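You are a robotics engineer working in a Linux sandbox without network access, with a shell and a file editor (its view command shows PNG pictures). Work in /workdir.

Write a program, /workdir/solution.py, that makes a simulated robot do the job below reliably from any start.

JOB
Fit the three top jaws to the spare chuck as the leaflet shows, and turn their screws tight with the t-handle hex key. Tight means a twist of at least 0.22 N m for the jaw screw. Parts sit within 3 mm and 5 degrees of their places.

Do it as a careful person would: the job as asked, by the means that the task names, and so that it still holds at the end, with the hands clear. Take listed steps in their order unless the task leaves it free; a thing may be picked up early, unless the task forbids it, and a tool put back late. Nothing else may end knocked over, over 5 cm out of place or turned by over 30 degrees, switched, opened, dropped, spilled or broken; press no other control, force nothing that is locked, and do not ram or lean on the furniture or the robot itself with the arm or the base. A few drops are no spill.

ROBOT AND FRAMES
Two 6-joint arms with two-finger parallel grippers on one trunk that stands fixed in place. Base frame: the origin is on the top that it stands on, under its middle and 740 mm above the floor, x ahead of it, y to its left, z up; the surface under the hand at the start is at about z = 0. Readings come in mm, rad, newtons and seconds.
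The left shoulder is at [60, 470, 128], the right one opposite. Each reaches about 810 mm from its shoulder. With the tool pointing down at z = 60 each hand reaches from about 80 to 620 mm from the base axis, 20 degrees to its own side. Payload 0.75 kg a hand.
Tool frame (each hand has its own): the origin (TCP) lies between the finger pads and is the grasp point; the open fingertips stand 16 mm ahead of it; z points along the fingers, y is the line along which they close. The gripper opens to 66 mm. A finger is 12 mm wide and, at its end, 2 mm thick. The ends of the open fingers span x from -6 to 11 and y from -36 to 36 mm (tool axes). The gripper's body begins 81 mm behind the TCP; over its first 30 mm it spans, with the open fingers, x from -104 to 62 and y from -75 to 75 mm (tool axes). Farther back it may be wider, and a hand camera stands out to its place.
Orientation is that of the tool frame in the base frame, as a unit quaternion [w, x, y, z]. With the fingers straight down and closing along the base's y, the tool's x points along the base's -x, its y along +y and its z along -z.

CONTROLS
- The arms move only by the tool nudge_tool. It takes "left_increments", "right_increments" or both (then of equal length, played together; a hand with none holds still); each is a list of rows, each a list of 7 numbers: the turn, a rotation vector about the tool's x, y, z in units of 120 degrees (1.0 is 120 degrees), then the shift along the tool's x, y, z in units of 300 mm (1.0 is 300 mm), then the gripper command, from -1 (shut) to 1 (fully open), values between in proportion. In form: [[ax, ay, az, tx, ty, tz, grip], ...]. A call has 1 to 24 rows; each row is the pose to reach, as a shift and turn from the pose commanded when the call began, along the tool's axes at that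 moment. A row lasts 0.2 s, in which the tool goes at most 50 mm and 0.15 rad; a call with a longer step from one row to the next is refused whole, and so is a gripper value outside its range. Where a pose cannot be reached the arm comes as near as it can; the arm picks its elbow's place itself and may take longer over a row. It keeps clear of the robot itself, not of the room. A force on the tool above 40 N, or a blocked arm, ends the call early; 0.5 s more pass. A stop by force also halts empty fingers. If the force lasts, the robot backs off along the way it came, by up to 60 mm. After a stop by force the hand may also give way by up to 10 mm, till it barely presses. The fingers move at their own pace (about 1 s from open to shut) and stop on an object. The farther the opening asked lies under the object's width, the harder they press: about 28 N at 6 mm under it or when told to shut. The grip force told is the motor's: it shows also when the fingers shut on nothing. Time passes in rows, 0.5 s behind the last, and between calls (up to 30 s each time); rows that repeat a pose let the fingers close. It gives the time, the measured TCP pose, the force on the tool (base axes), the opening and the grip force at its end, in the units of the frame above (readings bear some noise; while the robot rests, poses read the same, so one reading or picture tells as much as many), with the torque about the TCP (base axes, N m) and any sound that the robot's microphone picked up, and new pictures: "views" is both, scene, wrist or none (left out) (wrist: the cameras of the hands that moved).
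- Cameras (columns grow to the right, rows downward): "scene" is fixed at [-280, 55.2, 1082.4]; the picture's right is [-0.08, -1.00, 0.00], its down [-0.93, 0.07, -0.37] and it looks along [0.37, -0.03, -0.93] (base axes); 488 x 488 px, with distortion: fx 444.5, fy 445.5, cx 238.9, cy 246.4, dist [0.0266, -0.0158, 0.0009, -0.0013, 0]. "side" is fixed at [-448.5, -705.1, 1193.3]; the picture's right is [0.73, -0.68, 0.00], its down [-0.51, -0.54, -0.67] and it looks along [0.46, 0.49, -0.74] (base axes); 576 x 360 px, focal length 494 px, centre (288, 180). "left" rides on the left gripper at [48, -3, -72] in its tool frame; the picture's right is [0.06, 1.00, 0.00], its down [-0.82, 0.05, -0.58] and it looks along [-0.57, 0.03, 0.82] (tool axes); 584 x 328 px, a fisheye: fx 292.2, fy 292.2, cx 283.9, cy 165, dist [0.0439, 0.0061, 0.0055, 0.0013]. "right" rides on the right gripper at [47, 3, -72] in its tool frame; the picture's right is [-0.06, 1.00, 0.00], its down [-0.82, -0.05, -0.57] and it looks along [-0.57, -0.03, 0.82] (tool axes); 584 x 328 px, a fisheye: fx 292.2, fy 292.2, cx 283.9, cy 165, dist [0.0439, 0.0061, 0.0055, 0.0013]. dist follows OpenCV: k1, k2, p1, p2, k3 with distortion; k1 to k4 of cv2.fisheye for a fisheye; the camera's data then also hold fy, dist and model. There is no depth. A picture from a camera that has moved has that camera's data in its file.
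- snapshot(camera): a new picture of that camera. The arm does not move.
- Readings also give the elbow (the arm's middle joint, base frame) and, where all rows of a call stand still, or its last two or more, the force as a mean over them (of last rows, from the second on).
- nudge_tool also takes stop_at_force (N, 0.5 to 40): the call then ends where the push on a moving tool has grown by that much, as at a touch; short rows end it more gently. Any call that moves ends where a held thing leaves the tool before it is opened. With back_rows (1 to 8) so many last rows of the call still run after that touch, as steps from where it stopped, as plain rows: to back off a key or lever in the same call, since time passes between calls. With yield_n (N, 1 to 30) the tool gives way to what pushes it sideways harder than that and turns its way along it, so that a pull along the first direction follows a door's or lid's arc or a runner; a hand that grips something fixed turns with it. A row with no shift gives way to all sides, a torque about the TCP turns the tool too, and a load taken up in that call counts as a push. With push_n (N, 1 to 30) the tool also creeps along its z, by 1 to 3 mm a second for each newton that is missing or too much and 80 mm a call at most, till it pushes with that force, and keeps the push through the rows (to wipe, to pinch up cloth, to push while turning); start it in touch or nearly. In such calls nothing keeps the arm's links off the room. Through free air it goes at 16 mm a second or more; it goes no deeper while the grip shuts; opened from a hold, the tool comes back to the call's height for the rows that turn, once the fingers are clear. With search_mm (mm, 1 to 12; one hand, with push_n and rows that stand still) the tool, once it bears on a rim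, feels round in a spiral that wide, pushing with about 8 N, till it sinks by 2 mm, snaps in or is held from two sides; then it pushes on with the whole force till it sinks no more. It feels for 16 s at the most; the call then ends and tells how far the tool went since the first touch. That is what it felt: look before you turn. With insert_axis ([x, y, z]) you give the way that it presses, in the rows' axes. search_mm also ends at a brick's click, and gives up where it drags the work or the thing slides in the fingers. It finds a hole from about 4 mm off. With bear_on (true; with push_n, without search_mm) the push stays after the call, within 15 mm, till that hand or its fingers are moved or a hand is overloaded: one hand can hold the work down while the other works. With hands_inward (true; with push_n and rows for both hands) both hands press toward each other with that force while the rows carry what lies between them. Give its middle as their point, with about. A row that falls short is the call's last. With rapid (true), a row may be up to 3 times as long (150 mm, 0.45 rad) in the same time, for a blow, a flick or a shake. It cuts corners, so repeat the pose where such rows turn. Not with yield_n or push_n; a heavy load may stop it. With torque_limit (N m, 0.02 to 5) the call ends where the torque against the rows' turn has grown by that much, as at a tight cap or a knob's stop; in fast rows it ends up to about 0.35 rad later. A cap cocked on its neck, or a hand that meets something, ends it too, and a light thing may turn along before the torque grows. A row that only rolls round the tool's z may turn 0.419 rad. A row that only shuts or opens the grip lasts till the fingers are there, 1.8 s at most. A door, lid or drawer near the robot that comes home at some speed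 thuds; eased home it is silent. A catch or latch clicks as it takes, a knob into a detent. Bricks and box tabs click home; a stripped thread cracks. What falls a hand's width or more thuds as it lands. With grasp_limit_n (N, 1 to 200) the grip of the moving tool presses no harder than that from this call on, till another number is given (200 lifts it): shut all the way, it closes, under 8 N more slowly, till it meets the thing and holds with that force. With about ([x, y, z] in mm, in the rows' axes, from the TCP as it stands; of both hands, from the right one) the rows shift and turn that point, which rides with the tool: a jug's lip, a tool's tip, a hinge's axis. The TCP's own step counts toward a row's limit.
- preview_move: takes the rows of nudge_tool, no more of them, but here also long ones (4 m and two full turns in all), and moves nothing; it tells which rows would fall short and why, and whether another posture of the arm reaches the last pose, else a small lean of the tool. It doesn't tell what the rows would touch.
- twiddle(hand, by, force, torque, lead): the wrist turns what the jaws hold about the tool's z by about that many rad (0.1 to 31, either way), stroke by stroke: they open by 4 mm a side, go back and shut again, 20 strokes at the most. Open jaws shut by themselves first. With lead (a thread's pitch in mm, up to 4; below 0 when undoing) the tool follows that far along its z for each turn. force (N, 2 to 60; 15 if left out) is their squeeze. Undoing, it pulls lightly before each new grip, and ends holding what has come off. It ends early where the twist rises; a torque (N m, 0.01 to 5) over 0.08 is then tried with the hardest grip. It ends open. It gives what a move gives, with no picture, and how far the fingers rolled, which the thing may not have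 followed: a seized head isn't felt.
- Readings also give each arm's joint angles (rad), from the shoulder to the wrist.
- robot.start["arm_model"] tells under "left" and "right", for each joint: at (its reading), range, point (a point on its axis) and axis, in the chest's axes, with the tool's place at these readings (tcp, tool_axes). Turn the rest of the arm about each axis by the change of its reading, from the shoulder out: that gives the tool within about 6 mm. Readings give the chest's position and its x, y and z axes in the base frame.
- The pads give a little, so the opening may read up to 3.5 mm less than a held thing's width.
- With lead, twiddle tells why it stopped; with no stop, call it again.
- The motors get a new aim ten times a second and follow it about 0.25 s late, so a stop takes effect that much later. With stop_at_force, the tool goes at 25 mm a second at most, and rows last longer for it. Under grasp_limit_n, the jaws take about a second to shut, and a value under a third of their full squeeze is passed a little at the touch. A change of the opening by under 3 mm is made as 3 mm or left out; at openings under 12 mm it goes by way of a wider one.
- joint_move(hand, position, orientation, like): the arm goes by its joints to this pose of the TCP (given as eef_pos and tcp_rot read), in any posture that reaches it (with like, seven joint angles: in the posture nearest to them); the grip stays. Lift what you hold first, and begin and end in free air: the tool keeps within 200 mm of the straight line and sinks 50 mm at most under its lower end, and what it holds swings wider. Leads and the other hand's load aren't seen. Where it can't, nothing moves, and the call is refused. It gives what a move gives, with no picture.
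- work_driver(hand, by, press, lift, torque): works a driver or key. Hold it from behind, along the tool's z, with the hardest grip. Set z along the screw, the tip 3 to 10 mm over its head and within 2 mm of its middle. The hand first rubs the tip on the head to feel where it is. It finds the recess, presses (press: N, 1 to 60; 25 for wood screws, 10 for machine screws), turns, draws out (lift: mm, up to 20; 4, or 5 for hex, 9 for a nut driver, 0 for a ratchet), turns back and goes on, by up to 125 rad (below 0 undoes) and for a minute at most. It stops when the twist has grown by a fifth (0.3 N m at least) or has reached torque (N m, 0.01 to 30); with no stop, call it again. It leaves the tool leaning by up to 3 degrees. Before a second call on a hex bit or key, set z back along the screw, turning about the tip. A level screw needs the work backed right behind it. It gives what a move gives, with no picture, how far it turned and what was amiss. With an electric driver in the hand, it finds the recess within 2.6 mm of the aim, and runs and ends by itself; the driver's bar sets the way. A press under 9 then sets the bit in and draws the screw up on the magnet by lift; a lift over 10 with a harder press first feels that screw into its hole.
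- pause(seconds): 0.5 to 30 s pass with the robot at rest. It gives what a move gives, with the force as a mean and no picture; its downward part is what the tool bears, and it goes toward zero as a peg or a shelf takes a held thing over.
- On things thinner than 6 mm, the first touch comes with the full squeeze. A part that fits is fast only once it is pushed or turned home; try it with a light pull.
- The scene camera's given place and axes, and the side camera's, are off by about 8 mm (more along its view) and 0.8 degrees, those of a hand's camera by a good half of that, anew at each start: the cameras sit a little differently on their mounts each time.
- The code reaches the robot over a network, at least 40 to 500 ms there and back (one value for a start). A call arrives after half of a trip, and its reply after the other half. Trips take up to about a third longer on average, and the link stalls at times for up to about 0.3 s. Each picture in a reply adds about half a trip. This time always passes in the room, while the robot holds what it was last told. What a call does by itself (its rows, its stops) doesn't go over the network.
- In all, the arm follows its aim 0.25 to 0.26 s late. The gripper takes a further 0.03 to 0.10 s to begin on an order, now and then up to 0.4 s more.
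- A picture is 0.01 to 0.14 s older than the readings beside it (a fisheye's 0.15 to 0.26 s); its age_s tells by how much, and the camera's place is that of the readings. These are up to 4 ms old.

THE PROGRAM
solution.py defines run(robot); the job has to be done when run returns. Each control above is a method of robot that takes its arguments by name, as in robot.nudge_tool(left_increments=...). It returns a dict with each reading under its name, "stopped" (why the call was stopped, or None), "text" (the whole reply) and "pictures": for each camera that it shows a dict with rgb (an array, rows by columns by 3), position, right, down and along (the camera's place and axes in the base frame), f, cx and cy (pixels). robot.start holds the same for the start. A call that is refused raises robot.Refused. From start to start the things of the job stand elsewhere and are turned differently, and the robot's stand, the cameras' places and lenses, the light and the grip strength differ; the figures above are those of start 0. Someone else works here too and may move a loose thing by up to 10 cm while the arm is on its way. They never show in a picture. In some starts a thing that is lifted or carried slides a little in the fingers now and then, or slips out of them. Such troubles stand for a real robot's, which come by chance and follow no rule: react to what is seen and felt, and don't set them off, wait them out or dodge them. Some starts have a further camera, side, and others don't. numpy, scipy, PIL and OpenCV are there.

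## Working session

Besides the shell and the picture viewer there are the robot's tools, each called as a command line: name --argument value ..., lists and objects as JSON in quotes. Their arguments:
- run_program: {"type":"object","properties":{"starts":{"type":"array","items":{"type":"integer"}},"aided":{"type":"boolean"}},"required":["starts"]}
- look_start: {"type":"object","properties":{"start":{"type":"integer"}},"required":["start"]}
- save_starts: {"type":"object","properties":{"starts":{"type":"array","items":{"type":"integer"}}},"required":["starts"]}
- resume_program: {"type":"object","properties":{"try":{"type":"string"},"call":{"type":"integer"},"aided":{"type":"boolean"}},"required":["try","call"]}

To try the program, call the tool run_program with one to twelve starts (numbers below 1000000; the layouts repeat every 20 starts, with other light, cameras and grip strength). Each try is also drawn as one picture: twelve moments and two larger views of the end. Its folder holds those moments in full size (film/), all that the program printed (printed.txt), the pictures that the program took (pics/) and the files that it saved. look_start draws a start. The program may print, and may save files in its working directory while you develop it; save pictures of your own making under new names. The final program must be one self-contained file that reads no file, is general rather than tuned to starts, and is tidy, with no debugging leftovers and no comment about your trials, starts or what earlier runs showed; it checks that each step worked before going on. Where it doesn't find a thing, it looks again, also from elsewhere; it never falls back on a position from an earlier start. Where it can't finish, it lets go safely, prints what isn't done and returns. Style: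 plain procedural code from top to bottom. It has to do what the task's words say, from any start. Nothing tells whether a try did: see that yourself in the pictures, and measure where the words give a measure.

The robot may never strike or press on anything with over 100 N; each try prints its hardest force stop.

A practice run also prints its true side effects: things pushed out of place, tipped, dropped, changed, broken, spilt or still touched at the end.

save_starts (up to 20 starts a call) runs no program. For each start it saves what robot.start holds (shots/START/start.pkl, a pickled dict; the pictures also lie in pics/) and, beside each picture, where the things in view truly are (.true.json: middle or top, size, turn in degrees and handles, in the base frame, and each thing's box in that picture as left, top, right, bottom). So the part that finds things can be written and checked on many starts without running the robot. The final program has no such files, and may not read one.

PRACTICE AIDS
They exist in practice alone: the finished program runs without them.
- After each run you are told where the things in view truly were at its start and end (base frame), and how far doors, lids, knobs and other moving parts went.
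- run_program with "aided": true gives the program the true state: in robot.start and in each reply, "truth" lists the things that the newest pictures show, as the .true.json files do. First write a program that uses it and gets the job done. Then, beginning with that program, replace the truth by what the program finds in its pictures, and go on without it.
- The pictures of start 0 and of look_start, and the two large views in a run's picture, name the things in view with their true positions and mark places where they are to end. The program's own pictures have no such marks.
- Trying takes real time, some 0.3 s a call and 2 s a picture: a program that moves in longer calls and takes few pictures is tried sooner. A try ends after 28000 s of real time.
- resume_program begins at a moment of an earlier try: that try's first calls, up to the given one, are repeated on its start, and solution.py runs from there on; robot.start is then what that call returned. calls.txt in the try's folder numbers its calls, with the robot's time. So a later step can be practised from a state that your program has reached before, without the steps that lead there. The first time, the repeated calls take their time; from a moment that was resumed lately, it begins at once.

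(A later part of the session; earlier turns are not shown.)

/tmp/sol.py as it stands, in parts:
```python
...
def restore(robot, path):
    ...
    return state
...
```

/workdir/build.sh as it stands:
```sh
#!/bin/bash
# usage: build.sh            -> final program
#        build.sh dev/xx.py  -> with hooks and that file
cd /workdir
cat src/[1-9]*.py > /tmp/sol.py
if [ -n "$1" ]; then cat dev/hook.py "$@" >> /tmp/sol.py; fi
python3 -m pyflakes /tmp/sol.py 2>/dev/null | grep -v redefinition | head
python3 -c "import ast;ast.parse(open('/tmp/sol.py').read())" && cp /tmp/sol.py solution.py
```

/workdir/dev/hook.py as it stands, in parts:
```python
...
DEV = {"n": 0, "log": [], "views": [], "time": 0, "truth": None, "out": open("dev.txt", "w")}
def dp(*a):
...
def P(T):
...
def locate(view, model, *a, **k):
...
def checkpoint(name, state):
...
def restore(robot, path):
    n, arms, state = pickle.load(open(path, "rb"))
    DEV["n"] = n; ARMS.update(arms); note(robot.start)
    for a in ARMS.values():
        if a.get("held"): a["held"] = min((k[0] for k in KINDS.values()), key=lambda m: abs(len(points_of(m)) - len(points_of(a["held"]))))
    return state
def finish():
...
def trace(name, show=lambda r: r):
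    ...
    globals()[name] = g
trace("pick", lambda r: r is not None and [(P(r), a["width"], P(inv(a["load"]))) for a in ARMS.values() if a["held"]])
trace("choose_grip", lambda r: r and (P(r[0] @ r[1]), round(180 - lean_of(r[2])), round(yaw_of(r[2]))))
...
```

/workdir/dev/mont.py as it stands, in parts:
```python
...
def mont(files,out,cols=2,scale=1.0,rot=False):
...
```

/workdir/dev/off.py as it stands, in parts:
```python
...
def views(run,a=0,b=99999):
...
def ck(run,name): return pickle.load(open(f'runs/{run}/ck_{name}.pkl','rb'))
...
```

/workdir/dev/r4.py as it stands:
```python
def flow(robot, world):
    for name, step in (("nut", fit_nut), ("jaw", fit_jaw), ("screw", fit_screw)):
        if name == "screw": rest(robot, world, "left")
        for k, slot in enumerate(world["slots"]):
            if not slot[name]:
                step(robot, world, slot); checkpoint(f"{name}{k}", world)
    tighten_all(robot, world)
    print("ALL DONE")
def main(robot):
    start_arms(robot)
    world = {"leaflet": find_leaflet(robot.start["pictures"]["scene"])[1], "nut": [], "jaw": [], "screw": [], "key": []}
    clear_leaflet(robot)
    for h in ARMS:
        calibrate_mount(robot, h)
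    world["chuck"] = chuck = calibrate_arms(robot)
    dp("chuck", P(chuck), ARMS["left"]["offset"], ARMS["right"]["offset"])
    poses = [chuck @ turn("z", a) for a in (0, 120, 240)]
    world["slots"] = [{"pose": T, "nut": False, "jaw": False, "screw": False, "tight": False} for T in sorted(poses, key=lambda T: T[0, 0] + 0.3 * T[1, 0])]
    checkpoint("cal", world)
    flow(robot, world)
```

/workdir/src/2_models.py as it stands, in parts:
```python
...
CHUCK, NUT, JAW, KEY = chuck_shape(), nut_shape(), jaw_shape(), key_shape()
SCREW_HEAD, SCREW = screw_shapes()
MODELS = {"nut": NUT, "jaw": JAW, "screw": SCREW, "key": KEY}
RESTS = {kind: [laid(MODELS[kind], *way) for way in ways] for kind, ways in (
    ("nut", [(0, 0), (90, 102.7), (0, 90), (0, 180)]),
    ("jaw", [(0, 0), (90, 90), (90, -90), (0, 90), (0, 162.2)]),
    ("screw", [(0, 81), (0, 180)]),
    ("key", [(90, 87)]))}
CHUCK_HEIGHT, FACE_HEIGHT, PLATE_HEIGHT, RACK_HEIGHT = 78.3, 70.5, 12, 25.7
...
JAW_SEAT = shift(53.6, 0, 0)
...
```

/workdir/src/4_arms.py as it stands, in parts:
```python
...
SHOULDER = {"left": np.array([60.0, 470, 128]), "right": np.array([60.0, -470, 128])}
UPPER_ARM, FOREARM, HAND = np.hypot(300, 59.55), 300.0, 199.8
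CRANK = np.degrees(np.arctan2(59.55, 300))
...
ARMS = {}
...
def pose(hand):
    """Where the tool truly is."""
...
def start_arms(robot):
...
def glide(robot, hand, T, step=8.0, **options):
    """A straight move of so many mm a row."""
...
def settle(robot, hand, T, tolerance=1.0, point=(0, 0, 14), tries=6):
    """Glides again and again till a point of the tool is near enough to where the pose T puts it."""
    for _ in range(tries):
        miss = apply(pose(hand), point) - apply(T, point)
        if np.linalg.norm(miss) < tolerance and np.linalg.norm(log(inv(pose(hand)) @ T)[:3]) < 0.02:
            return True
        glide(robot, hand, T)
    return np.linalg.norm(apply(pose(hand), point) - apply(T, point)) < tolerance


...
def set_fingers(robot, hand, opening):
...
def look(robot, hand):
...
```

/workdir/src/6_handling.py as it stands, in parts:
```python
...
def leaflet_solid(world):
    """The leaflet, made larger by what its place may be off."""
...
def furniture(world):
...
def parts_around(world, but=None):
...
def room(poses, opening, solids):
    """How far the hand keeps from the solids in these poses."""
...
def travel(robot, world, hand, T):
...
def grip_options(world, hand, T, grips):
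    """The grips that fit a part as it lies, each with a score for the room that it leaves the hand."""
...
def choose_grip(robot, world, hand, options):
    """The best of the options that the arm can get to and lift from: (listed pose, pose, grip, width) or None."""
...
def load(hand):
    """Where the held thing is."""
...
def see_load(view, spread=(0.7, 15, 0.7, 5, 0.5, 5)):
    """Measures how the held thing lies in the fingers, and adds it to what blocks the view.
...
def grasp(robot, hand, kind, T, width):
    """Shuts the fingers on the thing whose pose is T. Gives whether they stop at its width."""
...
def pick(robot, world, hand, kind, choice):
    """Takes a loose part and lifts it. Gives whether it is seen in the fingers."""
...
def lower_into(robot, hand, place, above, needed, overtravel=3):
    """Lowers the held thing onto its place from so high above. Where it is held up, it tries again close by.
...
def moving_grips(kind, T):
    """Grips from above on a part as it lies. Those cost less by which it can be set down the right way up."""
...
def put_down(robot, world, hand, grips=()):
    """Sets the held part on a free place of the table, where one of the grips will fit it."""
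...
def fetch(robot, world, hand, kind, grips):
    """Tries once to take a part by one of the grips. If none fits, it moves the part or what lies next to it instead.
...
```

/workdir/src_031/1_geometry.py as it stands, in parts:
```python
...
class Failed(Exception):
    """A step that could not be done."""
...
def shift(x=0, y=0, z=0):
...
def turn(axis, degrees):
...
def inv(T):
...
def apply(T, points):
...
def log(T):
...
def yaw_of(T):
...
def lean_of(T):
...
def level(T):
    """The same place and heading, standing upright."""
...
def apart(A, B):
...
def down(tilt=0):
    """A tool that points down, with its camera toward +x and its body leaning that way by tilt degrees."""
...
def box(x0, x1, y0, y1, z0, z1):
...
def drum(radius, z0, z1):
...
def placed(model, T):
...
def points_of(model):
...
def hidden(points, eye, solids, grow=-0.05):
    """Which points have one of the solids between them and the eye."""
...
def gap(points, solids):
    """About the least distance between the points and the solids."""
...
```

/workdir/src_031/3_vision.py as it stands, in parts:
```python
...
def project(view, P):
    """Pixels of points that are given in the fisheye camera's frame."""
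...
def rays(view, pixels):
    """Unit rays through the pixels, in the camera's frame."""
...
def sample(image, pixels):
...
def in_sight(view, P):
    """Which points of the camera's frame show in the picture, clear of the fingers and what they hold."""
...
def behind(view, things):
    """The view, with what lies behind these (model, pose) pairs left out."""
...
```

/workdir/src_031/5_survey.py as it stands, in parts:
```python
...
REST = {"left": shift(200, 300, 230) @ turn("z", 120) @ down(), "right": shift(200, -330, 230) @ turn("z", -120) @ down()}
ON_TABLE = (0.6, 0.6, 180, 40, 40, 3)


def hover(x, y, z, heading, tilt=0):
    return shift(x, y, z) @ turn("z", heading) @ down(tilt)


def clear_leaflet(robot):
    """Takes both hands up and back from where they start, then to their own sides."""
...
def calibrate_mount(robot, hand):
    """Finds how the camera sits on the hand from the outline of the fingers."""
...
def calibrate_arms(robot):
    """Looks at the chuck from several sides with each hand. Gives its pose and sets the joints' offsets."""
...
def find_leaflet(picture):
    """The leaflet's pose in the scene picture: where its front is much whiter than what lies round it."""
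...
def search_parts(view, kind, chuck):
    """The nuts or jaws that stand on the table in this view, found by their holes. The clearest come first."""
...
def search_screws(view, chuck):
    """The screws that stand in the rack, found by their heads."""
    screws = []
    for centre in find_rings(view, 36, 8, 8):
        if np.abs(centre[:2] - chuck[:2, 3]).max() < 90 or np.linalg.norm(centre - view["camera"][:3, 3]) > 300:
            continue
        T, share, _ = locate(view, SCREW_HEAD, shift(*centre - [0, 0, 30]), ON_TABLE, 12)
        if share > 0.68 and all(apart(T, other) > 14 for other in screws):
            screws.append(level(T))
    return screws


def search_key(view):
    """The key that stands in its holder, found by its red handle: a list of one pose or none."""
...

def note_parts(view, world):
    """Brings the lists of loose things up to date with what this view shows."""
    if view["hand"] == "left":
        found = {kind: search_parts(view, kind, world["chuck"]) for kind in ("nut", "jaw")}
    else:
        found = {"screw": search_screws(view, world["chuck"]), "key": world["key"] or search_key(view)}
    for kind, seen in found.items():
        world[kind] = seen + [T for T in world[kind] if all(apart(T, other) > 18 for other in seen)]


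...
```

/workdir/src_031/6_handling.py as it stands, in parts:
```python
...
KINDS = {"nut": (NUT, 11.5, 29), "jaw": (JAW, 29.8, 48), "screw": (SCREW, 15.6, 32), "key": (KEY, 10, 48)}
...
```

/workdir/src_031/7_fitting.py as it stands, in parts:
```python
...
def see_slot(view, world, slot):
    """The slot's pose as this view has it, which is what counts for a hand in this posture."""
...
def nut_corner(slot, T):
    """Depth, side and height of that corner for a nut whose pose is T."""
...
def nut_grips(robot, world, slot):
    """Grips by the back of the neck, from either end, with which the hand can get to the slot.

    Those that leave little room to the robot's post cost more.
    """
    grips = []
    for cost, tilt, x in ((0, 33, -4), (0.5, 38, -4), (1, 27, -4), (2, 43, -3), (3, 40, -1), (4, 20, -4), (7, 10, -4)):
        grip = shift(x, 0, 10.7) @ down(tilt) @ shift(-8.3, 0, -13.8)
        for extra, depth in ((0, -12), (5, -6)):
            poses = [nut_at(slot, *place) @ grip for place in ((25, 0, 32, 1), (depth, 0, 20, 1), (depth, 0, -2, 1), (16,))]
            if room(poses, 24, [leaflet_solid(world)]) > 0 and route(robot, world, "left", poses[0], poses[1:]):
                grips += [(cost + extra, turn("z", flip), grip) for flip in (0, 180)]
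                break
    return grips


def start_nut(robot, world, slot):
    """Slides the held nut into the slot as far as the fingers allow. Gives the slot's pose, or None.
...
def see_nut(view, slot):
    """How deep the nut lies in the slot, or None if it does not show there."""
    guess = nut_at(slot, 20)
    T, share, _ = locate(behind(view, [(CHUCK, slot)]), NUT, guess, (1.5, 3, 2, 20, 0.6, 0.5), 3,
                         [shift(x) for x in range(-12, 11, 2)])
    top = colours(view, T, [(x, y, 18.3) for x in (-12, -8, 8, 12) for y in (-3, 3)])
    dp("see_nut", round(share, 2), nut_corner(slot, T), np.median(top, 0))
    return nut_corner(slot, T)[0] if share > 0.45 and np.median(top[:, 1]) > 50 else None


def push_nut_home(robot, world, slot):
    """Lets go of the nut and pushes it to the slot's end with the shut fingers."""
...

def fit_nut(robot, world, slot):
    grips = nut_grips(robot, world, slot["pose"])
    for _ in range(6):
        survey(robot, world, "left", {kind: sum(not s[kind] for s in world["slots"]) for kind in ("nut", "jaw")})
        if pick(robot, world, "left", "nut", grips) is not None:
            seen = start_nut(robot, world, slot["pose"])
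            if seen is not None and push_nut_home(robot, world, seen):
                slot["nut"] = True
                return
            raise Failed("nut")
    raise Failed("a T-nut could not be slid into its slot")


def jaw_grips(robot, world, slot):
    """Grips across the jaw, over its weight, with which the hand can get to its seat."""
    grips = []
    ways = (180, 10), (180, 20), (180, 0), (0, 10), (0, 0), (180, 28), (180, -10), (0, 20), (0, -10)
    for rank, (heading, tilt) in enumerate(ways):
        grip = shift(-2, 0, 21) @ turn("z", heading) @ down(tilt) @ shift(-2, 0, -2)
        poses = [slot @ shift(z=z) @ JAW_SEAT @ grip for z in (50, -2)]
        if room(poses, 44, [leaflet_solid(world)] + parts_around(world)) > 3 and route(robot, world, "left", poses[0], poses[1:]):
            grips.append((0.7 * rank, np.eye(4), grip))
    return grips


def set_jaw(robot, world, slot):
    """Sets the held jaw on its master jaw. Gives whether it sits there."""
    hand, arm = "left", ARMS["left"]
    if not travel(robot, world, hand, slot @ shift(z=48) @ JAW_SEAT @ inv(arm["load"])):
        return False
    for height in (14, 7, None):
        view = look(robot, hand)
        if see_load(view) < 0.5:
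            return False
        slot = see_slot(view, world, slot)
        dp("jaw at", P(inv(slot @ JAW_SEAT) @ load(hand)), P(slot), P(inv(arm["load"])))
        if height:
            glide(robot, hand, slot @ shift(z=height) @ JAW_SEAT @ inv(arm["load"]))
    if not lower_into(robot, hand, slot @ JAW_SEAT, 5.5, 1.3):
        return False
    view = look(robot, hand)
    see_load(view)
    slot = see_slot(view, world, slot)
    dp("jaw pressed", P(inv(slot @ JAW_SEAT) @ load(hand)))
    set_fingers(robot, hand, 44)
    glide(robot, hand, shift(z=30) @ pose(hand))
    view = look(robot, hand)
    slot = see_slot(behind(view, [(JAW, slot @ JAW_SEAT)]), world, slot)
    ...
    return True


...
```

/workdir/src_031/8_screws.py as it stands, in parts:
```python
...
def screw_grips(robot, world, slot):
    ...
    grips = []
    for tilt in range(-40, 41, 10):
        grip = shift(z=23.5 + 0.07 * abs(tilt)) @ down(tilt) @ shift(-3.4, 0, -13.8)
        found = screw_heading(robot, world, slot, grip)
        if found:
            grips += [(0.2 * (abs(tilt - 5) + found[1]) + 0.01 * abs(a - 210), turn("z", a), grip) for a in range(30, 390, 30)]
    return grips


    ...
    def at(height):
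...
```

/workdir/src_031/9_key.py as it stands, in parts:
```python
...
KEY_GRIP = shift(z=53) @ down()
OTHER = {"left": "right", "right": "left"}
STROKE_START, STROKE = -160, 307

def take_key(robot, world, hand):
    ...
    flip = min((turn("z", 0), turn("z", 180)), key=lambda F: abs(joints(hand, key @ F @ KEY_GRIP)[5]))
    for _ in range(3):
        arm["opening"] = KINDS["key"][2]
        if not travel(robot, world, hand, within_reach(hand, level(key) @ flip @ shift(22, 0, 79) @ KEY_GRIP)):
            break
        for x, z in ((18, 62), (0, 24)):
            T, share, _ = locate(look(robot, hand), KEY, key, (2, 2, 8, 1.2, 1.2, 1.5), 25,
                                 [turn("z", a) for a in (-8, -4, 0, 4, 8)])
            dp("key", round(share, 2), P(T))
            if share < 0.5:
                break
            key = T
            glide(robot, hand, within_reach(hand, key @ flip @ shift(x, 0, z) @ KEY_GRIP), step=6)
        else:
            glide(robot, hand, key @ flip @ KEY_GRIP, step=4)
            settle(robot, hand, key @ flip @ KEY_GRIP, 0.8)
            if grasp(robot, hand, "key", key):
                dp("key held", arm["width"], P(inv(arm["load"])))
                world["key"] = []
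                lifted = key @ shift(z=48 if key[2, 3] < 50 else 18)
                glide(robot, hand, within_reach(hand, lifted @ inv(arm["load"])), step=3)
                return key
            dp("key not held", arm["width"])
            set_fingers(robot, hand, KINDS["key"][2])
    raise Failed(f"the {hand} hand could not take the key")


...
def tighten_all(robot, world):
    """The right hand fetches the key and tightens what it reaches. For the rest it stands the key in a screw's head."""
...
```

```bash
cd /workdir && python3 - <<'E'
def sub(f,a,b):
    s=open(f).read(); assert s.count(a)==1,(f,a,s.count(a)); open(f,'w').write(s.replace(a,b))
f='src/5_survey.py'
s=open(f).read()
i=s.index('def note_parts')
s=s[:i]+'''def coloured_like(rgb, kind):
    """Which pixels have a colour that this kind of thing may have, as against the wooden table's."""
    r, g, b = np.moveaxis(rgb + 1, 2, 0)
    wood = (r > 1.15 * g) & (g > 1.15 * b) & (r > 50)
    table = np.median(rgb[wood], axis=0) if wood.any() else np.array([170, 125, 85])
    redness, blueness, light = r / g * table[1] / table[0], b / g * table[1] / table[2], g / table[1]
    return {"nut": (redness < 0.93) & (blueness < 1.02) & (light > 0.3), "jaw": (blueness > 1.2) & (light > 0.55),
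            "screw": light < 0.55, "key": (redness > 1.3) & (light > 0.1)}[kind]


def floors_under(world, point, kind):
    """The heights of what a thing may lie on at this place."""
    off = point[:2] - world["chuck"][:2, 3]
    if np.linalg.norm(off) < 80:
        return [FACE_HEIGHT]
    if np.abs(off).max() < 95:
        return [PLATE_HEIGHT]
    return [0, RACK_HEIGHT] if kind == "screw" and gap(np.array([[*point[:2], 5]]), world["stands"]) < 0 else [0]


def search_fallen(view, world, kind):
    """The clearest thing of this kind that is not known yet and lies any way up: a list of one pose or none."""
    model, eye, found = MODELS[kind], view["camera"][:3, 3], []
    size = {"nut": 8, "jaw": 16, "screw": 7, "key": 9}[kind]
    mask = coloured_like(view["smooth"], kind).astype(np.float32)
    blobs = cv2.GaussianBlur(mask, (0, 0), 0.8 * size) - cv2.GaussianBlur(mask, (0, 0), 2.4 * size)
    peaks = np.argwhere((blobs == cv2.dilate(blobs, np.ones((3 * size, 3 * size)))) & (blobs > 0.15))
    known = [s @ inv(T) for other in MODELS for T in world[other] for s in MODELS[other]["solids"]]
    for v, u in sorted(peaks, key=lambda p: -blobs[p[0], p[1]])[:12]:
        ray = view["camera"][:3, :3] @ rays(view, [(u, v)])[0]
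        for floor in (0, PLATE_HEIGHT, RACK_HEIGHT, FACE_HEIGHT):
            point = eye + ray * (floor + size - eye[2]) / min(ray[2], -0.01)
            if (floor not in floors_under(world, point, kind) or np.linalg.norm(point - eye) > 330
                    or not in_sight(view, apply(inv(view["camera"]), [point]))[0]
                    or hidden(point[None], eye, known + ROBOT[:2])[0]):
                continue
            for rest in RESTS[kind]:
                middle = apply(rest, (0, 0, 91))[0] if kind == "key" else 0
                T, share, _ = locate(view, placed(model, rest), shift(*point[:2], floor), ON_TABLE, 2 * size,
                                     [turn("z", a) @ shift(-middle) for a in range(0, 360, 10)])
                inside = apply(inv(view["camera"]) @ T @ rest, CORES[kind])
                if in_sight(view, inside).mean() > 0.75 and sample(mask, project(view, inside)).mean() > 0.55:
                    found.append((share, level(T) @ rest))
                    dp("   fallen?", kind, round(share, 2), P(level(T) @ rest))
    return [T for share, T in sorted(found, key=lambda item: -item[0])[:1] if share > 0.62]


def see_loose(view, kind, T, pixels):
    """Measures anew where a loose part lies. Gives its pose, or None if it is not there."""
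    base, is_round = shift(*T[:3, 3]), kind == "screw" and abs(T[2, 2]) > 0.9
    model = placed(SCREW_HEAD if is_round else MODELS[kind], inv(base) @ T)
    found, share, _ = locate(view, model, base, ON_TABLE, pixels, [turn("z", a) for a in (-8, 0, 8)])
    if share < 0.55 or apart(found, base) > 14:
        return None
    return (shift(*found[:3, 3]) if is_round else level(found)) @ inv(base) @ T


def note_parts(view, world):
    """Brings the lists of loose things up to date with what stands upright in this view."""
    if view["hand"] == "left":
        found = {kind: search_parts(view, kind, world["chuck"]) for kind in ("nut", "jaw")}
    else:
        found = {"screw": search_screws(view, world["chuck"]), "key": world["key"] or search_key(view)}
    for kind, seen in found.items():
        if kind in STANDS:
            world["stands"] += [STANDS[kind] @ inv(shift(*T[:2, 3])) for T in seen
                                if gap(np.array([[*T[:2, 3], 10]]), world["stands"]) > -8]
        world[kind] = seen + [T for T in world[kind] if all(apart(T, other) > 14 for other in seen)]


def lookouts(world, hand):
    """Places (x, y, heading) from which to look: first round where a thing was last had, then all over the hand's side."""
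    y0, side = world["chuck"][1, 3], np.sign(SHOULDER[hand][1])
    near = [(x + dx, y + side * dy, side * heading) for x, y in world["lost"][-1:] for dx, dy, heading in (
        (0, 0, 90), (20, 0, 170), (40, 0, 10), (40, -60, 90), (40, 60, 90), (110, 0, 10))]
    if hand == "left":
        return near + [(150, 280, 10), (170, 240, 170), (150, 330, 90), (90, 210, 110), (220, 350, 80), (150, 180, 10),
                       (220, 170, 80), (160, 370, 170), (220, 440, 80), (170, 380, 10), (170, 140, 170), (80, 290, 110),
                       (110, 120, 60), (170, y0 + 40, 120), (170, y0 - 40, 120), (20, 200, 120)]
    return near + [(x, y0 + y, heading) for x, y, heading in (
        (60, -240, 190), (150, -240, 190), (110, -270, 270), (150, -330, 190), (150, -170, 200), (220, -250, 270),
        (70, -140, 270), (230, -140, 270), (170, -40, 240), (170, 40, 240), (10, -240, 240), (230, -350, 270))]


def survey(robot, world, hand, wanted):
    """Looks over the table till as many things of each kind are known as wanted."""
    def missing():
        return [kind for kind, count in wanted.items() if len(world[kind]) < count]

    ARMS[hand]["opening"] = 66
    for x, y, heading in lookouts(world, hand):
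        if not missing():
            break
        T = hover(x, y, 155 if hand == "left" else 175, heading, -5)
        if room([T], 66, [leaflet_solid(world)] + parts_around(world)) > 5 and travel(robot, world, hand, T):
            view = look(robot, hand)
            note_parts(view, world)
            for kind in missing() if world["lost"] else ():
                world[kind] += search_fallen(view, world, kind)
    world["lost"] = [REST[hand][:2, 3]] if missing() else []


'''
s=s.replace('''ON_TABLE = (0.6, 0.6, 180, 40, 40, 3)
''','''ON_TABLE = (0.6, 0.6, 180, 40, 40, 3)
STANDS = {"screw": box(-18, 18, -24, 24, 0, RACK_HEIGHT - 4), "key": box(-20, 20, -20, 20, 0, 34)}
CORES = {"nut": [(x, y, z) for x in (-12, -8, 8, 12) for y in (-3, 3) for z in (3, 9, 15)],
         "jaw": [(x, y, z) for x in (-20, -8, 4, 26) for y in (-10, 0, 10) for z in (6, 22)],
         "screw": [(0, 0, z) for z in range(3, 29, 2)], "key": [(x, 0, 91) for x in range(-35, 36, 5)]}
''')
s=s.replace('''            screws.append(level(T))''','''            screws.append(shift(*T[:3, 3]))''')
open(f,'w').write(s)

f='src/7_fitting.py'
sub(f,'''turn("z", flip), grip) for flip''','''turn("z", flip), grip, 11.5) for flip''')
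sub(f,'''np.eye(4), grip))''','''np.eye(4), grip, 29.8))''')
sub(f,'''    return nut_corner(slot, T)[0] if share > 0.45 and np.median(top[:, 1]) > 50 else None''','''    return nut_corner(slot, T)[0] if share > 0.45 and np.median(top[:, 2] / top[:, 1]) < 0.82 else None''')
s=open(f).read()
a=s.index('def fit_nut'); b=s.index('def jaw_grips')
s=s[:a]+'''def set_nut(robot, world, slot):
    seen = start_nut(robot, world, slot)
    return seen is not None and push_nut_home(robot, world, seen)


'''+s[b:]
a=s.index('    if not lower_into(robot, hand, slot @ JAW_SEAT')
s=s[:a]+'''    for _ in range(3):
        if not lower_into(robot, hand, slot @ JAW_SEAT, 5.5, 1.3):
            return False
        view = look(robot, hand)
        see_load(view)
        slot = see_slot(view, world, slot)
        dp("jaw pressed", P(inv(slot @ JAW_SEAT) @ load(hand)))
        if seated(slot, load(hand)):
            break
        glide(robot, hand, shift(z=7) @ pose(hand), step=3)
    else:
        return False
    set_fingers(robot, hand, 44)
    glide(robot, hand, shift(z=30) @ pose(hand))
    view = look(robot, hand)
    slot = see_slot(behind(view, [(JAW, slot @ JAW_SEAT)]), world, slot)
    T, share, _ = locate(view, JAW, slot @ JAW_SEAT, (4, 4, 4, 3, 3, 3), 10)
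    dp("jaw sits", round(share, 2), P(inv(slot @ JAW_SEAT) @ T))
    if share > 0.45 and not seated(slot, T):
        world["jaw"].insert(0, T)
    return share > 0.45 and seated(slot, T)


'''
s=s.replace('def set_jaw(','''def seated(slot, T):
    """Whether a jaw with this pose sits on the master jaw."""
    off = log(inv(slot @ JAW_SEAT) @ T)
    return np.linalg.norm(off[:3]) < np.radians(4) and np.linalg.norm(off[3:5]) < 2 and off[5] < 2.2


def set_jaw(''')
open(f,'w').write(s)

f='src/8_screws.py'
sub(f,'''shift(z=23.5 + 0.07 * abs(tilt)) @ down(tilt) @ shift(-3.4, 0, -13.8)''','''shift(z=23.5 + 0.11 * abs(tilt)) @ down(tilt) @ shift(-3.4, 0, 0.075 * abs(tilt) - 13.8)''')
sub(f,'''turn("z", a), grip) for a in range(30, 390, 30)]''','''turn("z", a), grip, 15.6)
                      for a in range(30, 390, 30)]''')
s=open(f).read()
a=s.index('''    return True


def fit_screw''')
s=s[:a]+'''    return share > 0.45 and (inv(at(0)) @ T)[2, 3] < 8


# ------------------------------------------------------------------ one part after the other

STEPS = {"nut": ("left", nut_grips, set_nut), "jaw": ("left", jaw_grips, set_jaw), "screw": ("right", screw_grips, set_screw)}


def fit_part(robot, world, slot, kind):
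    """Fetches a part and fits it at this slot. One that will not go in is put down and taken anew."""
    hand, find_grips, set_part = STEPS[kind]
    rest(robot, world, OTHER[hand])
    for _ in range(10):
        try:
            wanted = {other: sum(not s[other] for s in world["slots"]) for other in STEPS if STEPS[other][0] == hand}
            survey(robot, world, hand, wanted if hand == "left" else dict(wanted, key=1))
            grips = find_grips(robot, world, slot["pose"])
            if fetch(robot, world, hand, kind, grips):
                if set_part(robot, world, slot["pose"]):
                    slot[kind] = True
                    return
                if ARMS[hand]["held"]:
                    put_down(robot, world, hand, grips)
                else:
                    world["lost"].append(pose(hand)[:2, 3])
        except Slipped:
            dp("SLIPPED", P(pose(hand)))
            world["lost"].append(pose(hand)[:2, 3])
    raise Failed(f"a {kind} could not be fitted")


'''
open(f,'w').write(s)
f='src/9_key.py'
sub(f,'''arm["opening"] = KINDS["key"][2]''','''arm["opening"] = 48''')
sub(f,'''set_fingers(robot, hand, KINDS["key"][2])''','''set_fingers(robot, hand, 48)''')
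sub(f,'''grasp(robot, hand, "key", key)''','''grasp(robot, hand, "key", key, 10)''')
sub(f,'''OTHER = {"left": "right", "right": "left"}
''','')
sub('src/4_arms.py','''UPPER_ARM, FOREARM''','''OTHER = {"left": "right", "right": "left"}
UPPER_ARM, FOREARM''') if False else None
s=open('src/4_arms.py').read(); s=s.replace('UPPER_ARM, FOREARM, HAND =','OTHER = {"left": "right", "right": "left"}\nUPPER_ARM, FOREARM, HAND ='); open('src/4_arms.py','w').write(s)

f='dev/hook.py'
s=open(f).read()
a=s.index('    for a in ARMS.values():\n        if a.get("held")'); b=s.index('    return state')
s=s[:a]+'''    if isinstance(state, dict):
        state.setdefault("lost", []); state.setdefault("stands", [])
'''+s[b:]
a=s.index('trace("pick"')
s=s[:a]+'''trace("pick", lambda r: r and [(a["width"], P(inv(a["load"]))) for a in ARMS.values() if a["held"]])
trace("choose_grip", lambda r: r and (P(r[1]), round(180 - lean_of(r[1] @ r[2])), round(yaw_of(r[1] @ r[2])), r[3]))
_survey = survey
def survey(robot, world, hand, wanted):
    n = DEV["n"]; _survey(robot, world, hand, wanted)
    if DEV["n"] > n: dp("survey", {k: [tuple(int(round(x)) for x in (*T[:3, 3], lean_of(T))) for T in world[k]] for k in wanted})
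'''
open(f,'w').write(s)
open('dev/r4.py','w').write('''def flow(robot, world):
    for name in STEPS:
        for k, slot in enumerate(world["slots"]):
            if not slot[name]:
                fit_part(robot, world, slot, name); checkpoint(f"{name}{k}", world)
    tighten_all(robot, world)
    print("ALL DONE")
def main(robot):
    start_arms(robot)
    world = {"leaflet": find_leaflet(robot.start["pictures"]["scene"])[1], "nut": [], "jaw": [], "screw": [], "key": [], "lost": [], "stands": []}
    clear_leaflet(robot)
    for h in ARMS:
        calibrate_mount(robot, h)
    world["chuck"] = chuck = calibrate_arms(robot)
    dp("chuck", P(chuck), ARMS["left"]["offset"], ARMS["right"]["offset"])
    poses = [chuck @ turn("z", a) for a in (0, 120, 240)]
    world["slots"] = [{"pose": T, "nut": False, "jaw": False, "screw": False, "tight": False} for T in sorted(poses, key=lambda T: T[0, 0] + 0.3 * T[1, 0])]
    checkpoint("cal", world)
    flow(robot, world)
''')
E
./build.sh dev/r4.py; python3 - <<'E'
exec(open('dev/off.py').read())
for k,v in RESTS.items():
    for T in v: 
        Q=apply(T,points_of(MODELS[k])); print(k,P(T),Q[Q[:,2]<0.4].min(0),Q[Q[:,2]<0.4].max(0))
ims=[]
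for s in (40,44,46,47,49,52):
    r=f'031_start{s}'; n=ck(r,'cal')[0]
    v=views(r,n,n+60)[0]
    m=np.dstack([coloured_like(v['smooth'],k) for k in ('jaw','nut','screw')])*255
    ims.append(cv2.resize(m.astype(np.uint8),None,fx=.7,fy=.7,interpolation=cv2.INTER_AREA))
mont(ims,'v/a.png',3)
E
grep -h "see_nut" runs/031_*/dev.txt | awk '{print $4,$(NF-2),$(NF-1),$NF}' | tr '\n' ';' | cut -c1-1200;  grep -h -E "jaw (pressed|sits)|stands" runs/031_*/dev.txt | cut -d' ' -f3- | tr '\n' ';' | sed 's/jaw //g; s/yaw //g; s/lean //g' | cut -c1-2600
```

```text
nut (0.0,0.0,0.0 yaw 0.0 lean 0.0) [-15.   -8.3   0. ] [15.   8.3  0. ]
nut (-8.6,0.0,9.6 yaw 90.0 lean 102.7) [ -5.35 -15.     0.  ] [ 7.94 15.    0.38]
nut (-9.2,0.0,15.0 yaw 0.0 lean 90.0) [-9.15 -8.3   0.  ] [9.15 8.3  0.  ]
nut (-0.0,0.0,18.3 yaw 180.0 lean 180.0) [-15.    -5.75   0.  ] [15.    5.75  0.  ]
jaw (0.0,0.0,0.0 yaw 0.0 lean 0.0) [-31.5 -14.9   0. ] [31.5 14.9  0. ]
jaw (-19.9,0.0,14.9 yaw 90.0 lean 90.0) [-19.9 -21.6   0. ] [19.9 31.5  0. ]
jaw (19.9,0.0,14.9 yaw 90.0 lean 90.0) [-19.9 -21.6   0. ] [19.9 31.5  0. ]
jaw (-19.9,0.0,31.5 yaw 0.0 lean 90.0) [-19.9 -14.9   0. ] [ 7.9 14.9  0. ]
jaw (-6.1,0.0,36.1 yaw 180.0 lean 162.2) [-27.58 -13.04   0.  ] [11.65 13.04  0.01]
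screw (-15.1,0.0,4.7 yaw 0.0 lean 81.0) [-14.35  -2.32   0.  ] [5.93 2.32 0.3 ]
screw (-0.0,0.0,30.0 yaw 180.0 lean 180.0) [-7.96 -7.96  0.  ] [7.96 7.96 0.  ]
key (-50.9,0.0,4.3 yaw 90.0 lean 87.0) [ 33.04 -37.87   0.  ] [34.67 37.87  0.26]
0.7 [73.8 59.9 33.8];0.76 [75.1 61.1 35.8];0.67 77.5 46. ];0.69 [58.6 50.2 30.6];0.64 [52.3 45.4 27.2];0.63 [71.4 60.3 34.3];0.59 [55.3 46.6 25.2];0.7 [81. 72.6 44.4];0.68 [80.9 72.1 44.5];0.58 [80.3 71.2 44.2];0.56 [58.2 49.4 29.1];0.65 [74.9 71. 50.1];0.56 [47.9 44.5 27.2];0.57 [82. 67.6 36.4];0.61 [91.6 74. 41.1];0.61 [91.5 75.1 42.1];0.64 [54.1 48.6 28.5];0.65 [70.3 59.4 33.6];0.58 [78.2 67.3 38.4];0.55 [63.6 55.5 33.2];0.62 [61.5 53.7 31.4];0.56 [66.9 58.2 34.7];0.75 [81.6 69.6 41.5];0.72 [78.1 66.2 38.8];0.61 [73.2 62.8 37.9];
pressed (0.1,0.3,0.3 -0.2 0.2);sits 0.8 (-0.1,0.5,0.2 -0.2 0.6);pressed (-0.0,-0.2,-0.1 -0.1 0.1);sits 0.72 (0.1,-0.1,-0.2 -0.5 0.5);pressed (-0.0,-0.6,0.1 0.1 0.2);sits 0.72 (0.1,0.0,-0.2 -0.1 0.3);stands 0.83 (0.1,-0.3,2.4 0.0 0.8);stands 0.8 (0.5,-0.1,4.2 0.0 1.2);stands 0.81 (0.2,-0.3,2.7 0.0 0.5);pressed (-0.2,0.8,0.2 0.2 0.5);sits 0.8 (-0.4,0.8,0.3 0.1 0.9);pressed (0.4,-0.6,-0.1 -0.2 0.1);sits 0.76 (0.4,-0.6,-0.3 -0.2 0.3);pressed (-0.2,-0.3,-0.2 0.0 0.1);sits 0.72 (-0.3,-0.3,-0.1 0.0 0.5);stands 0.79 (0.2,-0.6,2.2 0.0 0.8);stands 0.68 (0.8,0.2,5.6 -0.0 1.8);stands 0.83 (0.2,-0.1,2.6 0.0 0.6);pressed (-0.1,0.7,0.2 -0.1 0.3);sits 0.76 (-0.3,0.7,0.4 -0.0 0.4);pressed (0.2,-0.1,0.1 -0.2 0.4);sits 0.66 (0.1,0.1,0.2 0.2 0.3);pressed (-0.3,-0.8,0.2 -0.2 0.1);sits 0.64 (-0.3,-0.5,-0.0 -0.2 0.4);stands 0.82 (0.2,-0.3,1.8 0.0 0.8);stands 0.77 (0.1,0.1,1.6 0.0 0.6);pressed (-0.3,0.3,0.1 -0.0 0.1);sits 0.81 (-0.3,0.3,-0.1 -0.0 0.3);pressed (0.4,0.1,0.0 -0.3 0.1);sits 0.76 (0.6,0.1,-0.5 -0.4 0.4);pressed (-0.2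,-0.9,0.0 -0.0 0.1);sits 0.79 (-0.1,-0.7,-0.4 0.0 0.5);stands 0.79 (0.0,-0.4,1.4 0.0 0.8);stands 0.81 (0.0,0.3,1.9 0.0 0.5);stands 0.86 (0.2,0.1,2.1 0.0 0.3);
```

View /workdir/v/a.png

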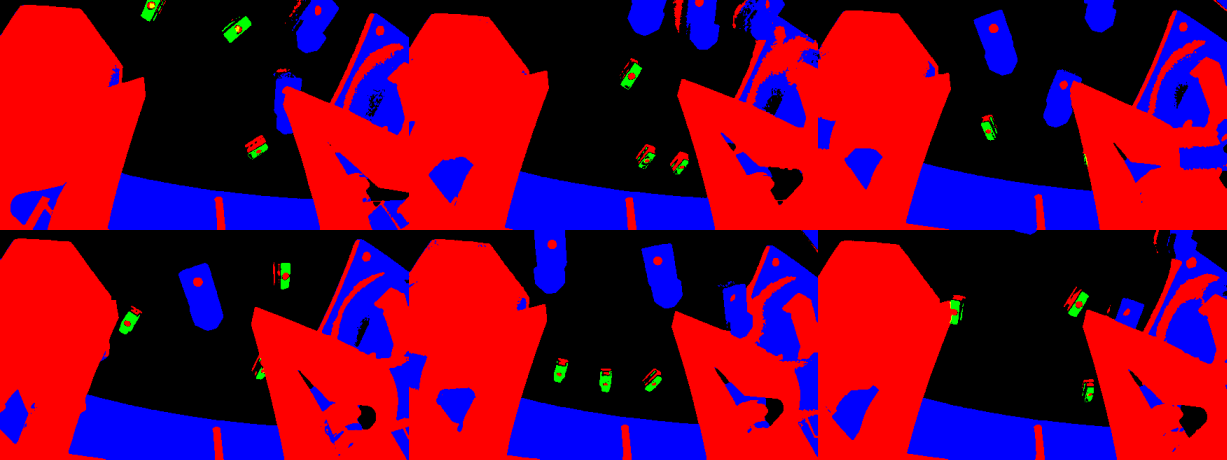

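```bash
cd /workdir && python3 - <<'E'
def sub(f,a,b):
    s=open(f).read(); assert s.count(a)==1,(f,a,s.count(a)); open(f,'w').write(s.replace(a,b))
sub('src/5_survey.py','''"nut": (redness < 0.93) & (blueness < 1.02) & (light > 0.3), "jaw"''','''"nut": ((redness < 0.94) | (light < 0.55)) & (blueness < 1.08), "jaw"''')
E
grep checkpoint runs/031_start53/dev.txt runs/031_start49/dev.txt runs/031_start50/dev.txt
cat > dev/r7.py <<'E'
def main(robot):
    world = restore(robot, "/workdir/runs/031_start53/ck_nut1.pkl")
    fit_part(robot, world, world["slots"][2], "nut")
    print("OK")
E
./build.sh dev/r4.py dev/r7.py
```

```text
runs/031_start53/dev.txt:[48 86s] checkpoint cal
runs/031_start53/dev.txt:[118 182s] checkpoint nut0
runs/031_start53/dev.txt:[173 266s] checkpoint nut1
runs/031_start53/dev.txt:    step(robot, world, slot); checkpoint(f"{name}{k}", world)
runs/031_start49/dev.txt:[48 83s] checkpoint cal
runs/031_start49/dev.txt:[129 192s] checkpoint nut0
runs/031_start49/dev.txt:[195 286s] checkpoint nut1
runs/031_start49/dev.txt:[248 362s] checkpoint nut2
runs/031_start49/dev.txt:    step(robot, world, slot); checkpoint(f"{name}{k}", world)
runs/031_start50/dev.txt:[48 80s] checkpoint cal
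runs/031_start50/dev.txt:    step(robot, world, slot); checkpoint(f"{name}{k}", world)
```

resume_program --try "031_start53" --call 173

```text
start 53: the program ran to its end; ended at 397 s after 91 calls; force stops 0; side effects: none; picture: runs/032_start53/film.png
truly, at the start (base frame, mm): t-nut middle [11.0, 183.0, 9.0], turned -21.0 degrees; top jaw middle [221.0, 127.0, 20.0], turned 9.0 degrees; t-nut middle [34.0, 263.0, 9.0], turned 20.0 degrees; top jaw middle [141.0, 221.0, 20.0], turned -35.0 degrees; t-nut middle [73.0, 338.0, 9.0], turned -9.0 degrees; top jaw middle [152.0, 335.0, 20.0], turned -34.0 degrees; jaw screw middle [50.0, -195.0, 21.0], turned -90.0 degrees; jaw screw middle [50.0, -240.0, 21.0], turned -90.0 degrees; jaw screw middle [50.0, -285.0, 21.0], turned -90.0 degrees; t-handle hex key middle [180.0, -250.0, 57.0], turned -90.0 degrees; leaflet middle [447.0, -61.0, 133.0], turned -91.0 degrees
truly, at the end (base frame, mm): t-nut middle [91.0, 0.0, 72.0], turned -180.0 degrees; top jaw middle [221.0, 127.0, 20.0], turned 9.0 degrees; t-nut middle [195.0, -60.0, 72.0], turned -60.0 degrees; top jaw middle [141.0, 221.0, 20.0], turned -35.0 degrees; t-nut middle [195.0, 60.0, 72.0], turned -121.0 degrees; top jaw middle [152.0, 335.0, 20.0], turned -34.0 degrees; jaw screw middle [50.0, -195.0, 21.0], turned -90.0 degrees; jaw screw middle [50.0, -240.0, 21.0], turned -90.0 degrees; jaw screw middle [50.0, -285.0, 21.0], turned -90.0 degrees; t-handle hex key middle [180.0, -250.0, 57.0], turned -90.0 degrees; leaflet middle [447.0, -61.0, 133.0], turned -91.0 degrees
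OK
calls 264 time 397 cpu 5
```

```bash
cd /workdir && cut -c1-200 runs/032_start53/dev.txt | head -30
cat > dev/r8.py <<'E'
def spill(robot, world, hand, kind, k, width, t0, t1, x, y, heading, drop):
    """dev only: lay a part over"""
    T = world[kind][k]
    gs = [g for g in moving_grips(kind, T) if g[3] == width and abs(180 - lean_of(T @ g[2]) - abs(t0)) < 2 and np.sign(-(T @ g[2])[2, 0]) * t0 <= 0]
    choice = choose_grip(robot, world, hand, grip_options(world, hand, T, gs))
    if not choice or not pick(robot, world, hand, kind, choice):
        dp("spill failed", kind); return
    arm = ARMS[hand]
    now = np.degrees(np.arcsin(pose(hand)[2, 0])); t1 = -t1 if now * t1 < 0 and t0 else t1
    best = max((t1, -t1), key=lambda t: lean_of(down(t) @ arm["load"]))
    pts = apply(down(best) @ arm["load"], points_of(MODELS[kind]))
    for h in (heading, heading + 90, heading + 180, heading + 270):
        G = shift(x, y) @ turn("z", h) @ shift(*-pts.mean(0)[:2], drop - pts[:, 2].min()) @ down(best)
        if room([G], 50, furniture(world) + parts_around(world)) > 0 and travel(robot, world, hand, shift(z=10) @ G):
            glide(robot, hand, G, step=3); dp("spill", kind, P(load(hand)))
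            set_fingers(robot, hand, min(66, width + 20)); glide(robot, hand, G @ shift(z=-55))
            world["lost"].append(np.array([x, y])); return
    dp("spill no place")
def main(robot):
    world = restore(robot, "/workdir/runs/031_start40/ck_cal.pkl")
    survey(robot, world, "left", {"nut": 3, "jaw": 3})
    survey(robot, world, "right", {"screw": 3, "key": 1}); rest(robot, world, "right")
    checkpoint("surveyed", world)
E
./build.sh dev/r4.py dev/r8.py; grep cal runs/031_start40/dev.txt
```

```text
[180 0s] choose_grip None
[181 0s] choose_grip ('(78.1,336.6,-1.5 yaw 168.5 lean 0.0)', 25, 79, 30)
[187 278s]   close (-1.3,0.6,1.1 yaw 1.7 lean 0.0)
[190 282s]   close (-0.1,-0.2,-0.4 yaw -0.0 lean 0.0)
[194 286s]   close (0.4,0.0,0.3 yaw 0.2 lean 0.0)
[198 291s] pick [(29.3, '(-0.0,6.8,15.7 yaw -90.3 lean 155.2)')]
[203 304s] put down (280.0,349.9,0.2 yaw -179.8 lean 0.8) -24 0.835345350942138
[212 318s] survey {'nut': [(283, 350, -1, 0)], 'jaw': [(159, 331, 0, 0), (146, 218, 1, 0), (224, 124, 3, 0)]}
[220 318s] choose_grip ('(282.6,350.1,-0.6 yaw -0.7 lean 0.0)', 33, -1, 11.5)
[226 330s]   close (-1.9,0.1,-0.2 yaw 0.2 lean 0.0)
[229 334s]   close (1.2,0.5,1.9 yaw -0.5 lean 0.0)
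[232 337s]   close (0.7,0.2,0.6 yaw -0.1 lean 0.0)
[238 344s] pick [(11.3, '(-1.7,0.1,27.1 yaw 0.0 lean 147.2)')]
[245 361s] corner [24.8 -0.8 34. ] (-1.9,0.1,27.1 yaw -0.3 lean 148.4) (161.4,-2.8,78.5 yaw 59.4 lean 0.1)
[249 366s] corner [-5.1 -1.5  5.1] (-2.0,0.1,27.1 yaw -0.1 lean 148.5) (161.6,-3.0,78.8 yaw 59.3 lean 0.2)
[251 368s]   settled [-4.1 -2.9  4. ]
[252 371s]   touch [ 1.8 -3.   3.7]
[253 374s]   drawn [ 3.   0.1 -0.4]
[254 377s]   in [ 3.4 -0.1 -1.1]
[255 381s]   home [10.4  0.1 -0.6]
[260 392s] pushed [30.4  1.1  1.3]
[263 395s] see_nut 0.55 [29.3 -0.3 -0. ] [61.4 53.2 29.2]
[55 97s] checkpoint cal
```

```bash
cd /workdir && python3 - <<'E'
s=open('dev/r8.py').read()
s=s[:s.index('def spill')]+'''def spill(robot, world, hand, kind, width, tilt, x, y, drop):
    """dev only: lay a part over"""
    opts = []
    for T in world[kind]:
        if lean_of(T) < 5:
            gs = [g for g in moving_grips(kind, T) if g[3] == width and abs(180 - lean_of(T @ g[2]) - tilt) < 2]
            opts += grip_options(world, hand, T, gs)
    choice = choose_grip(robot, world, hand, opts)
    if not choice or not pick(robot, world, hand, kind, choice):
        dp("spill failed", kind); return
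    arm = ARMS[hand]
    best = max((36, -36), key=lambda t: lean_of(down(t) @ arm["load"]))
    pts = apply(down(best) @ arm["load"], points_of(MODELS[kind]))
    for h in (20, 200, 110, 290, 65, 245):
        G = shift(x, y) @ turn("z", h) @ shift(*-pts.mean(0)[:2], drop - pts[:, 2].min()) @ down(best)
        if room([G], 50, furniture(world) + parts_around(world)) > 0 and travel(robot, world, hand, shift(z=10) @ G):
            glide(robot, hand, G, step=3); dp("spill", kind, P(load(hand)))
            set_fingers(robot, hand, min(66, width + 20)); glide(robot, hand, G @ shift(z=-55))
            world["lost"].append(np.array([x, y])); world["stands"].append(drum(25, 0, 30) @ shift(-x, -y)); return
    dp("spill no place")
def main(robot):
    world = restore(robot, "/workdir/runs/031_start40/ck_cal.pkl")
    survey(robot, world, "right", {"screw": 3, "key": 1}); n = len(world["stands"])
    spill(robot, world, "right", "screw", 15.6, 12, 270, -190, 30)
    rest(robot, world, "right")
    survey(robot, world, "left", {"nut": 3, "jaw": 3})
    spill(robot, world, "left", "nut", 30, 32, 260, 400, 2)
    spill(robot, world, "left", "nut", 11.5, 32, 290, 320, 2)
    spill(robot, world, "left", "jaw", 29.8, 32, 200, 300, 2)
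    del world["stands"][n:]
    checkpoint("spilt", world)
'''
open('dev/r8.py','w').write(s)
E
./build.sh dev/r4.py dev/r8.py
```

```text
(no output)
```

resume_program --try "031_start40" --call 55

```text
start 40: the program ran to its end; ended at 294 s after 117 calls; force stops 0; side effects: jaw screw is still touched; picture: runs/033_start40/film.png
truly, at the start (base frame, mm): t-nut middle [34.0, 176.0, 9.0], turned -36.0 degrees; top jaw middle [206.0, 184.0, 20.0], turned -16.0 degrees; t-nut middle [174.0, 255.0, 9.0], turned -34.0 degrees; top jaw middle [112.0, 175.0, 20.0], turned 20.0 degrees; t-nut middle [177.0, 342.0, 9.0], turned -16.0 degrees; top jaw middle [243.0, 339.0, 20.0], turned -35.0 degrees; jaw screw middle [50.0, -195.0, 21.0], turned -90.0 degrees; jaw screw middle [50.0, -240.0, 21.0], turned -90.0 degrees; jaw screw middle [50.0, -285.0, 21.0], turned -90.0 degrees; leaflet middle [463.0, -22.0, 133.0], turned -101.0 degrees; t-handle hex key middle [180.0, -250.0, 57.0], turned -90.0 degrees
truly, at the end (base frame, mm): t-nut middle [261.0, 403.0, 8.0], turned -72.0 degrees; top jaw middle [179.0, 292.0, 32.0], turned -160.0 degrees; t-nut middle [174.0, 255.0, 9.0], turned -34.0 degrees; top jaw middle [112.0, 175.0, 20.0], turned 20.0 degrees; t-nut middle [177.0, 342.0, 9.0], turned -16.0 degrees; top jaw middle [243.0, 339.0, 20.0], turned -35.0 degrees; jaw screw middle [50.0, -195.0, 21.0], turned -90.0 degrees; jaw screw middle [199.0, -333.0, 209.0], turned 149.0 degrees; jaw screw middle [50.0, -285.0, 21.0], turned -90.0 degrees; t-handle hex key middle [180.0, -250.0, 57.0], turned -90.0 degrees; leaflet middle [463.0, -22.0, 133.0], turned -101.0 degrees
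calls 172 time 294 cpu 5
```

```bash
cd /workdir && cut -c1-200 runs/033_start40/dev.txt | grep -v "  close" | head -40
```

```text
[60 104s] survey {'screw': [(49, -286, 6, 0), (49, -241, 7, 0), (49, -196, 6, 0)], 'key': [(178, -252, 7, 0)]}
[61 104s] choose_grip ('(49.3,-241.1,6.6 yaw 0.0 lean 0.0)', 12, 0, 15.6)
[77 129s] pick [(14.8, '(0.2,-0.1,35.5 yaw -0.1 lean 165.0)')]
[77 129s] spill no place
[100 171s] survey {'nut': [(178, 254, -1, 0), (181, 342, 0, 0), (36, 176, -1, 0)], 'jaw': [(210, 183, 0, 0), (115, 175, 0, 0), (248, 338, 1, 0)]}
[101 171s] choose_grip ('(36.0,175.6,-1.0 yaw 143.5 lean 0.0)', 32, -127, 30)
[119 200s] pick [(29.3, '(-0.3,2.5,18.6 yaw 90.2 lean 148.0)'), (14.8, '(0.2,-0.1,35.5 yaw -0.1 lean 165.0)')]
[125 216s] spill nut (253.2,396.7,9.8 yaw 109.8 lean 68.0)
[128 220s] choose_grip ('(177.5,253.8,-0.5 yaw 145.1 lean 0.0)', 32, 145, 11.5)
[145 248s] pick False
[145 248s] spill failed nut
[146 248s] choose_grip ('(209.5,182.9,0.2 yaw -16.4 lean 0.0)', 32, -16, 29.8)
[165 278s] pick [(29.6, '(-0.2,0.3,29.8 yaw -0.1 lean 147.5)'), (14.8, '(0.2,-0.1,35.5 yaw -0.1 lean 165.0)')]
[170 290s] spill jaw (220.3,306.1,31.4 yaw 20.8 lean 68.5)
[172 294s] checkpoint spilt
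```

```bash
cd /workdir && awk '$1=="[128",$1=="[146"' runs/033_start40/dev.txt | cut -c1-160; python3 dev/lg.py 033_start40 left 129 146 | cut -c1-170; python3 dev/show.py 033_start40 v/a.png 2 1 129-146
```

```text
[128 220s] choose_grip ('(177.5,253.8,-0.5 yaw 145.1 lean 0.0)', 32, 145, 11.5)
[134 233s]   close (1.0,-0.8,0.3 yaw 1.5 lean 0.0)
[137 236s]   close (0.1,0.1,1.0 yaw -0.8 lean 0.0)
[141 241s]   close (0.9,0.2,0.7 yaw -0.8 lean 0.0)
[145 248s] pick False
[145 248s] spill failed nut
[146 248s] choose_grip ('(209.5,182.9,0.2 yaw -16.4 lean 0.0)', 32, -16, 29.8)
129 preview_move every row is in reach
130 nudge 9  222.9 [290.7, 416.0, 177.4] F [0.2, 0.1, -3.3] w 29.3 0.1
131 nudge 24  228.5 [154.7, 278.3, 174.3] F [0.2, -2.5, 2.5] w 29.3 0.1
132 nudge 10  231.3 [156.4, 278.4, 71.2] F [0.0, 1.1, 2.5] w 29.3 0.0
133 pause 0  232.6 [155.9, 278.4, 70.4] F [0.2, 0.4, 2.5] w 29.3 0.1
134 snapshot 
135 nudge 7  235.2 [170.8, 268.8, 39.9] F [-1.0, -0.6, 2.4] w 29.3 0.0
136 pause 0  236.4 [170.9, 269.1, 39.4] F [-1.1, 0.1, 2.8] w 29.3 0.1
137 snapshot 
138 nudge 4  238.5 [180.2, 264.5, 24.6] F [-1.2, -1.4, 2.5] w 29.3 0.2
139 nudge 2  239.6 [181.2, 263.2, 24.5] F [0.3, 1.1, 0.7] w 29.3 0.1
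140 pause 0  240.9 [181.3, 263.2, 24.4] F [-0.5, 1.8, 1.0] w 29.3 0.0
141 snapshot 
142 nudge 2  242.5 [180.7, 264.0, 24.3] F [-0.1, -3.7, -2.2] w 29.3 0.1
143 nudge 2  243.9 [180.5, 264.2, 24.6] F [0.6, -2.8, 0.5] w 16.0 33.6
144 nudge 2  245.3 [181.2, 264.3, 24.4] F [-0.1, -2.7, -2.5] w 28.9 0.0
145 nudge 11  248.3 [146.3, 288.3, 88.1] F [0.9, -1.7, -4.8] w 28.9 0.0
146 preview_move every row is in reach
```

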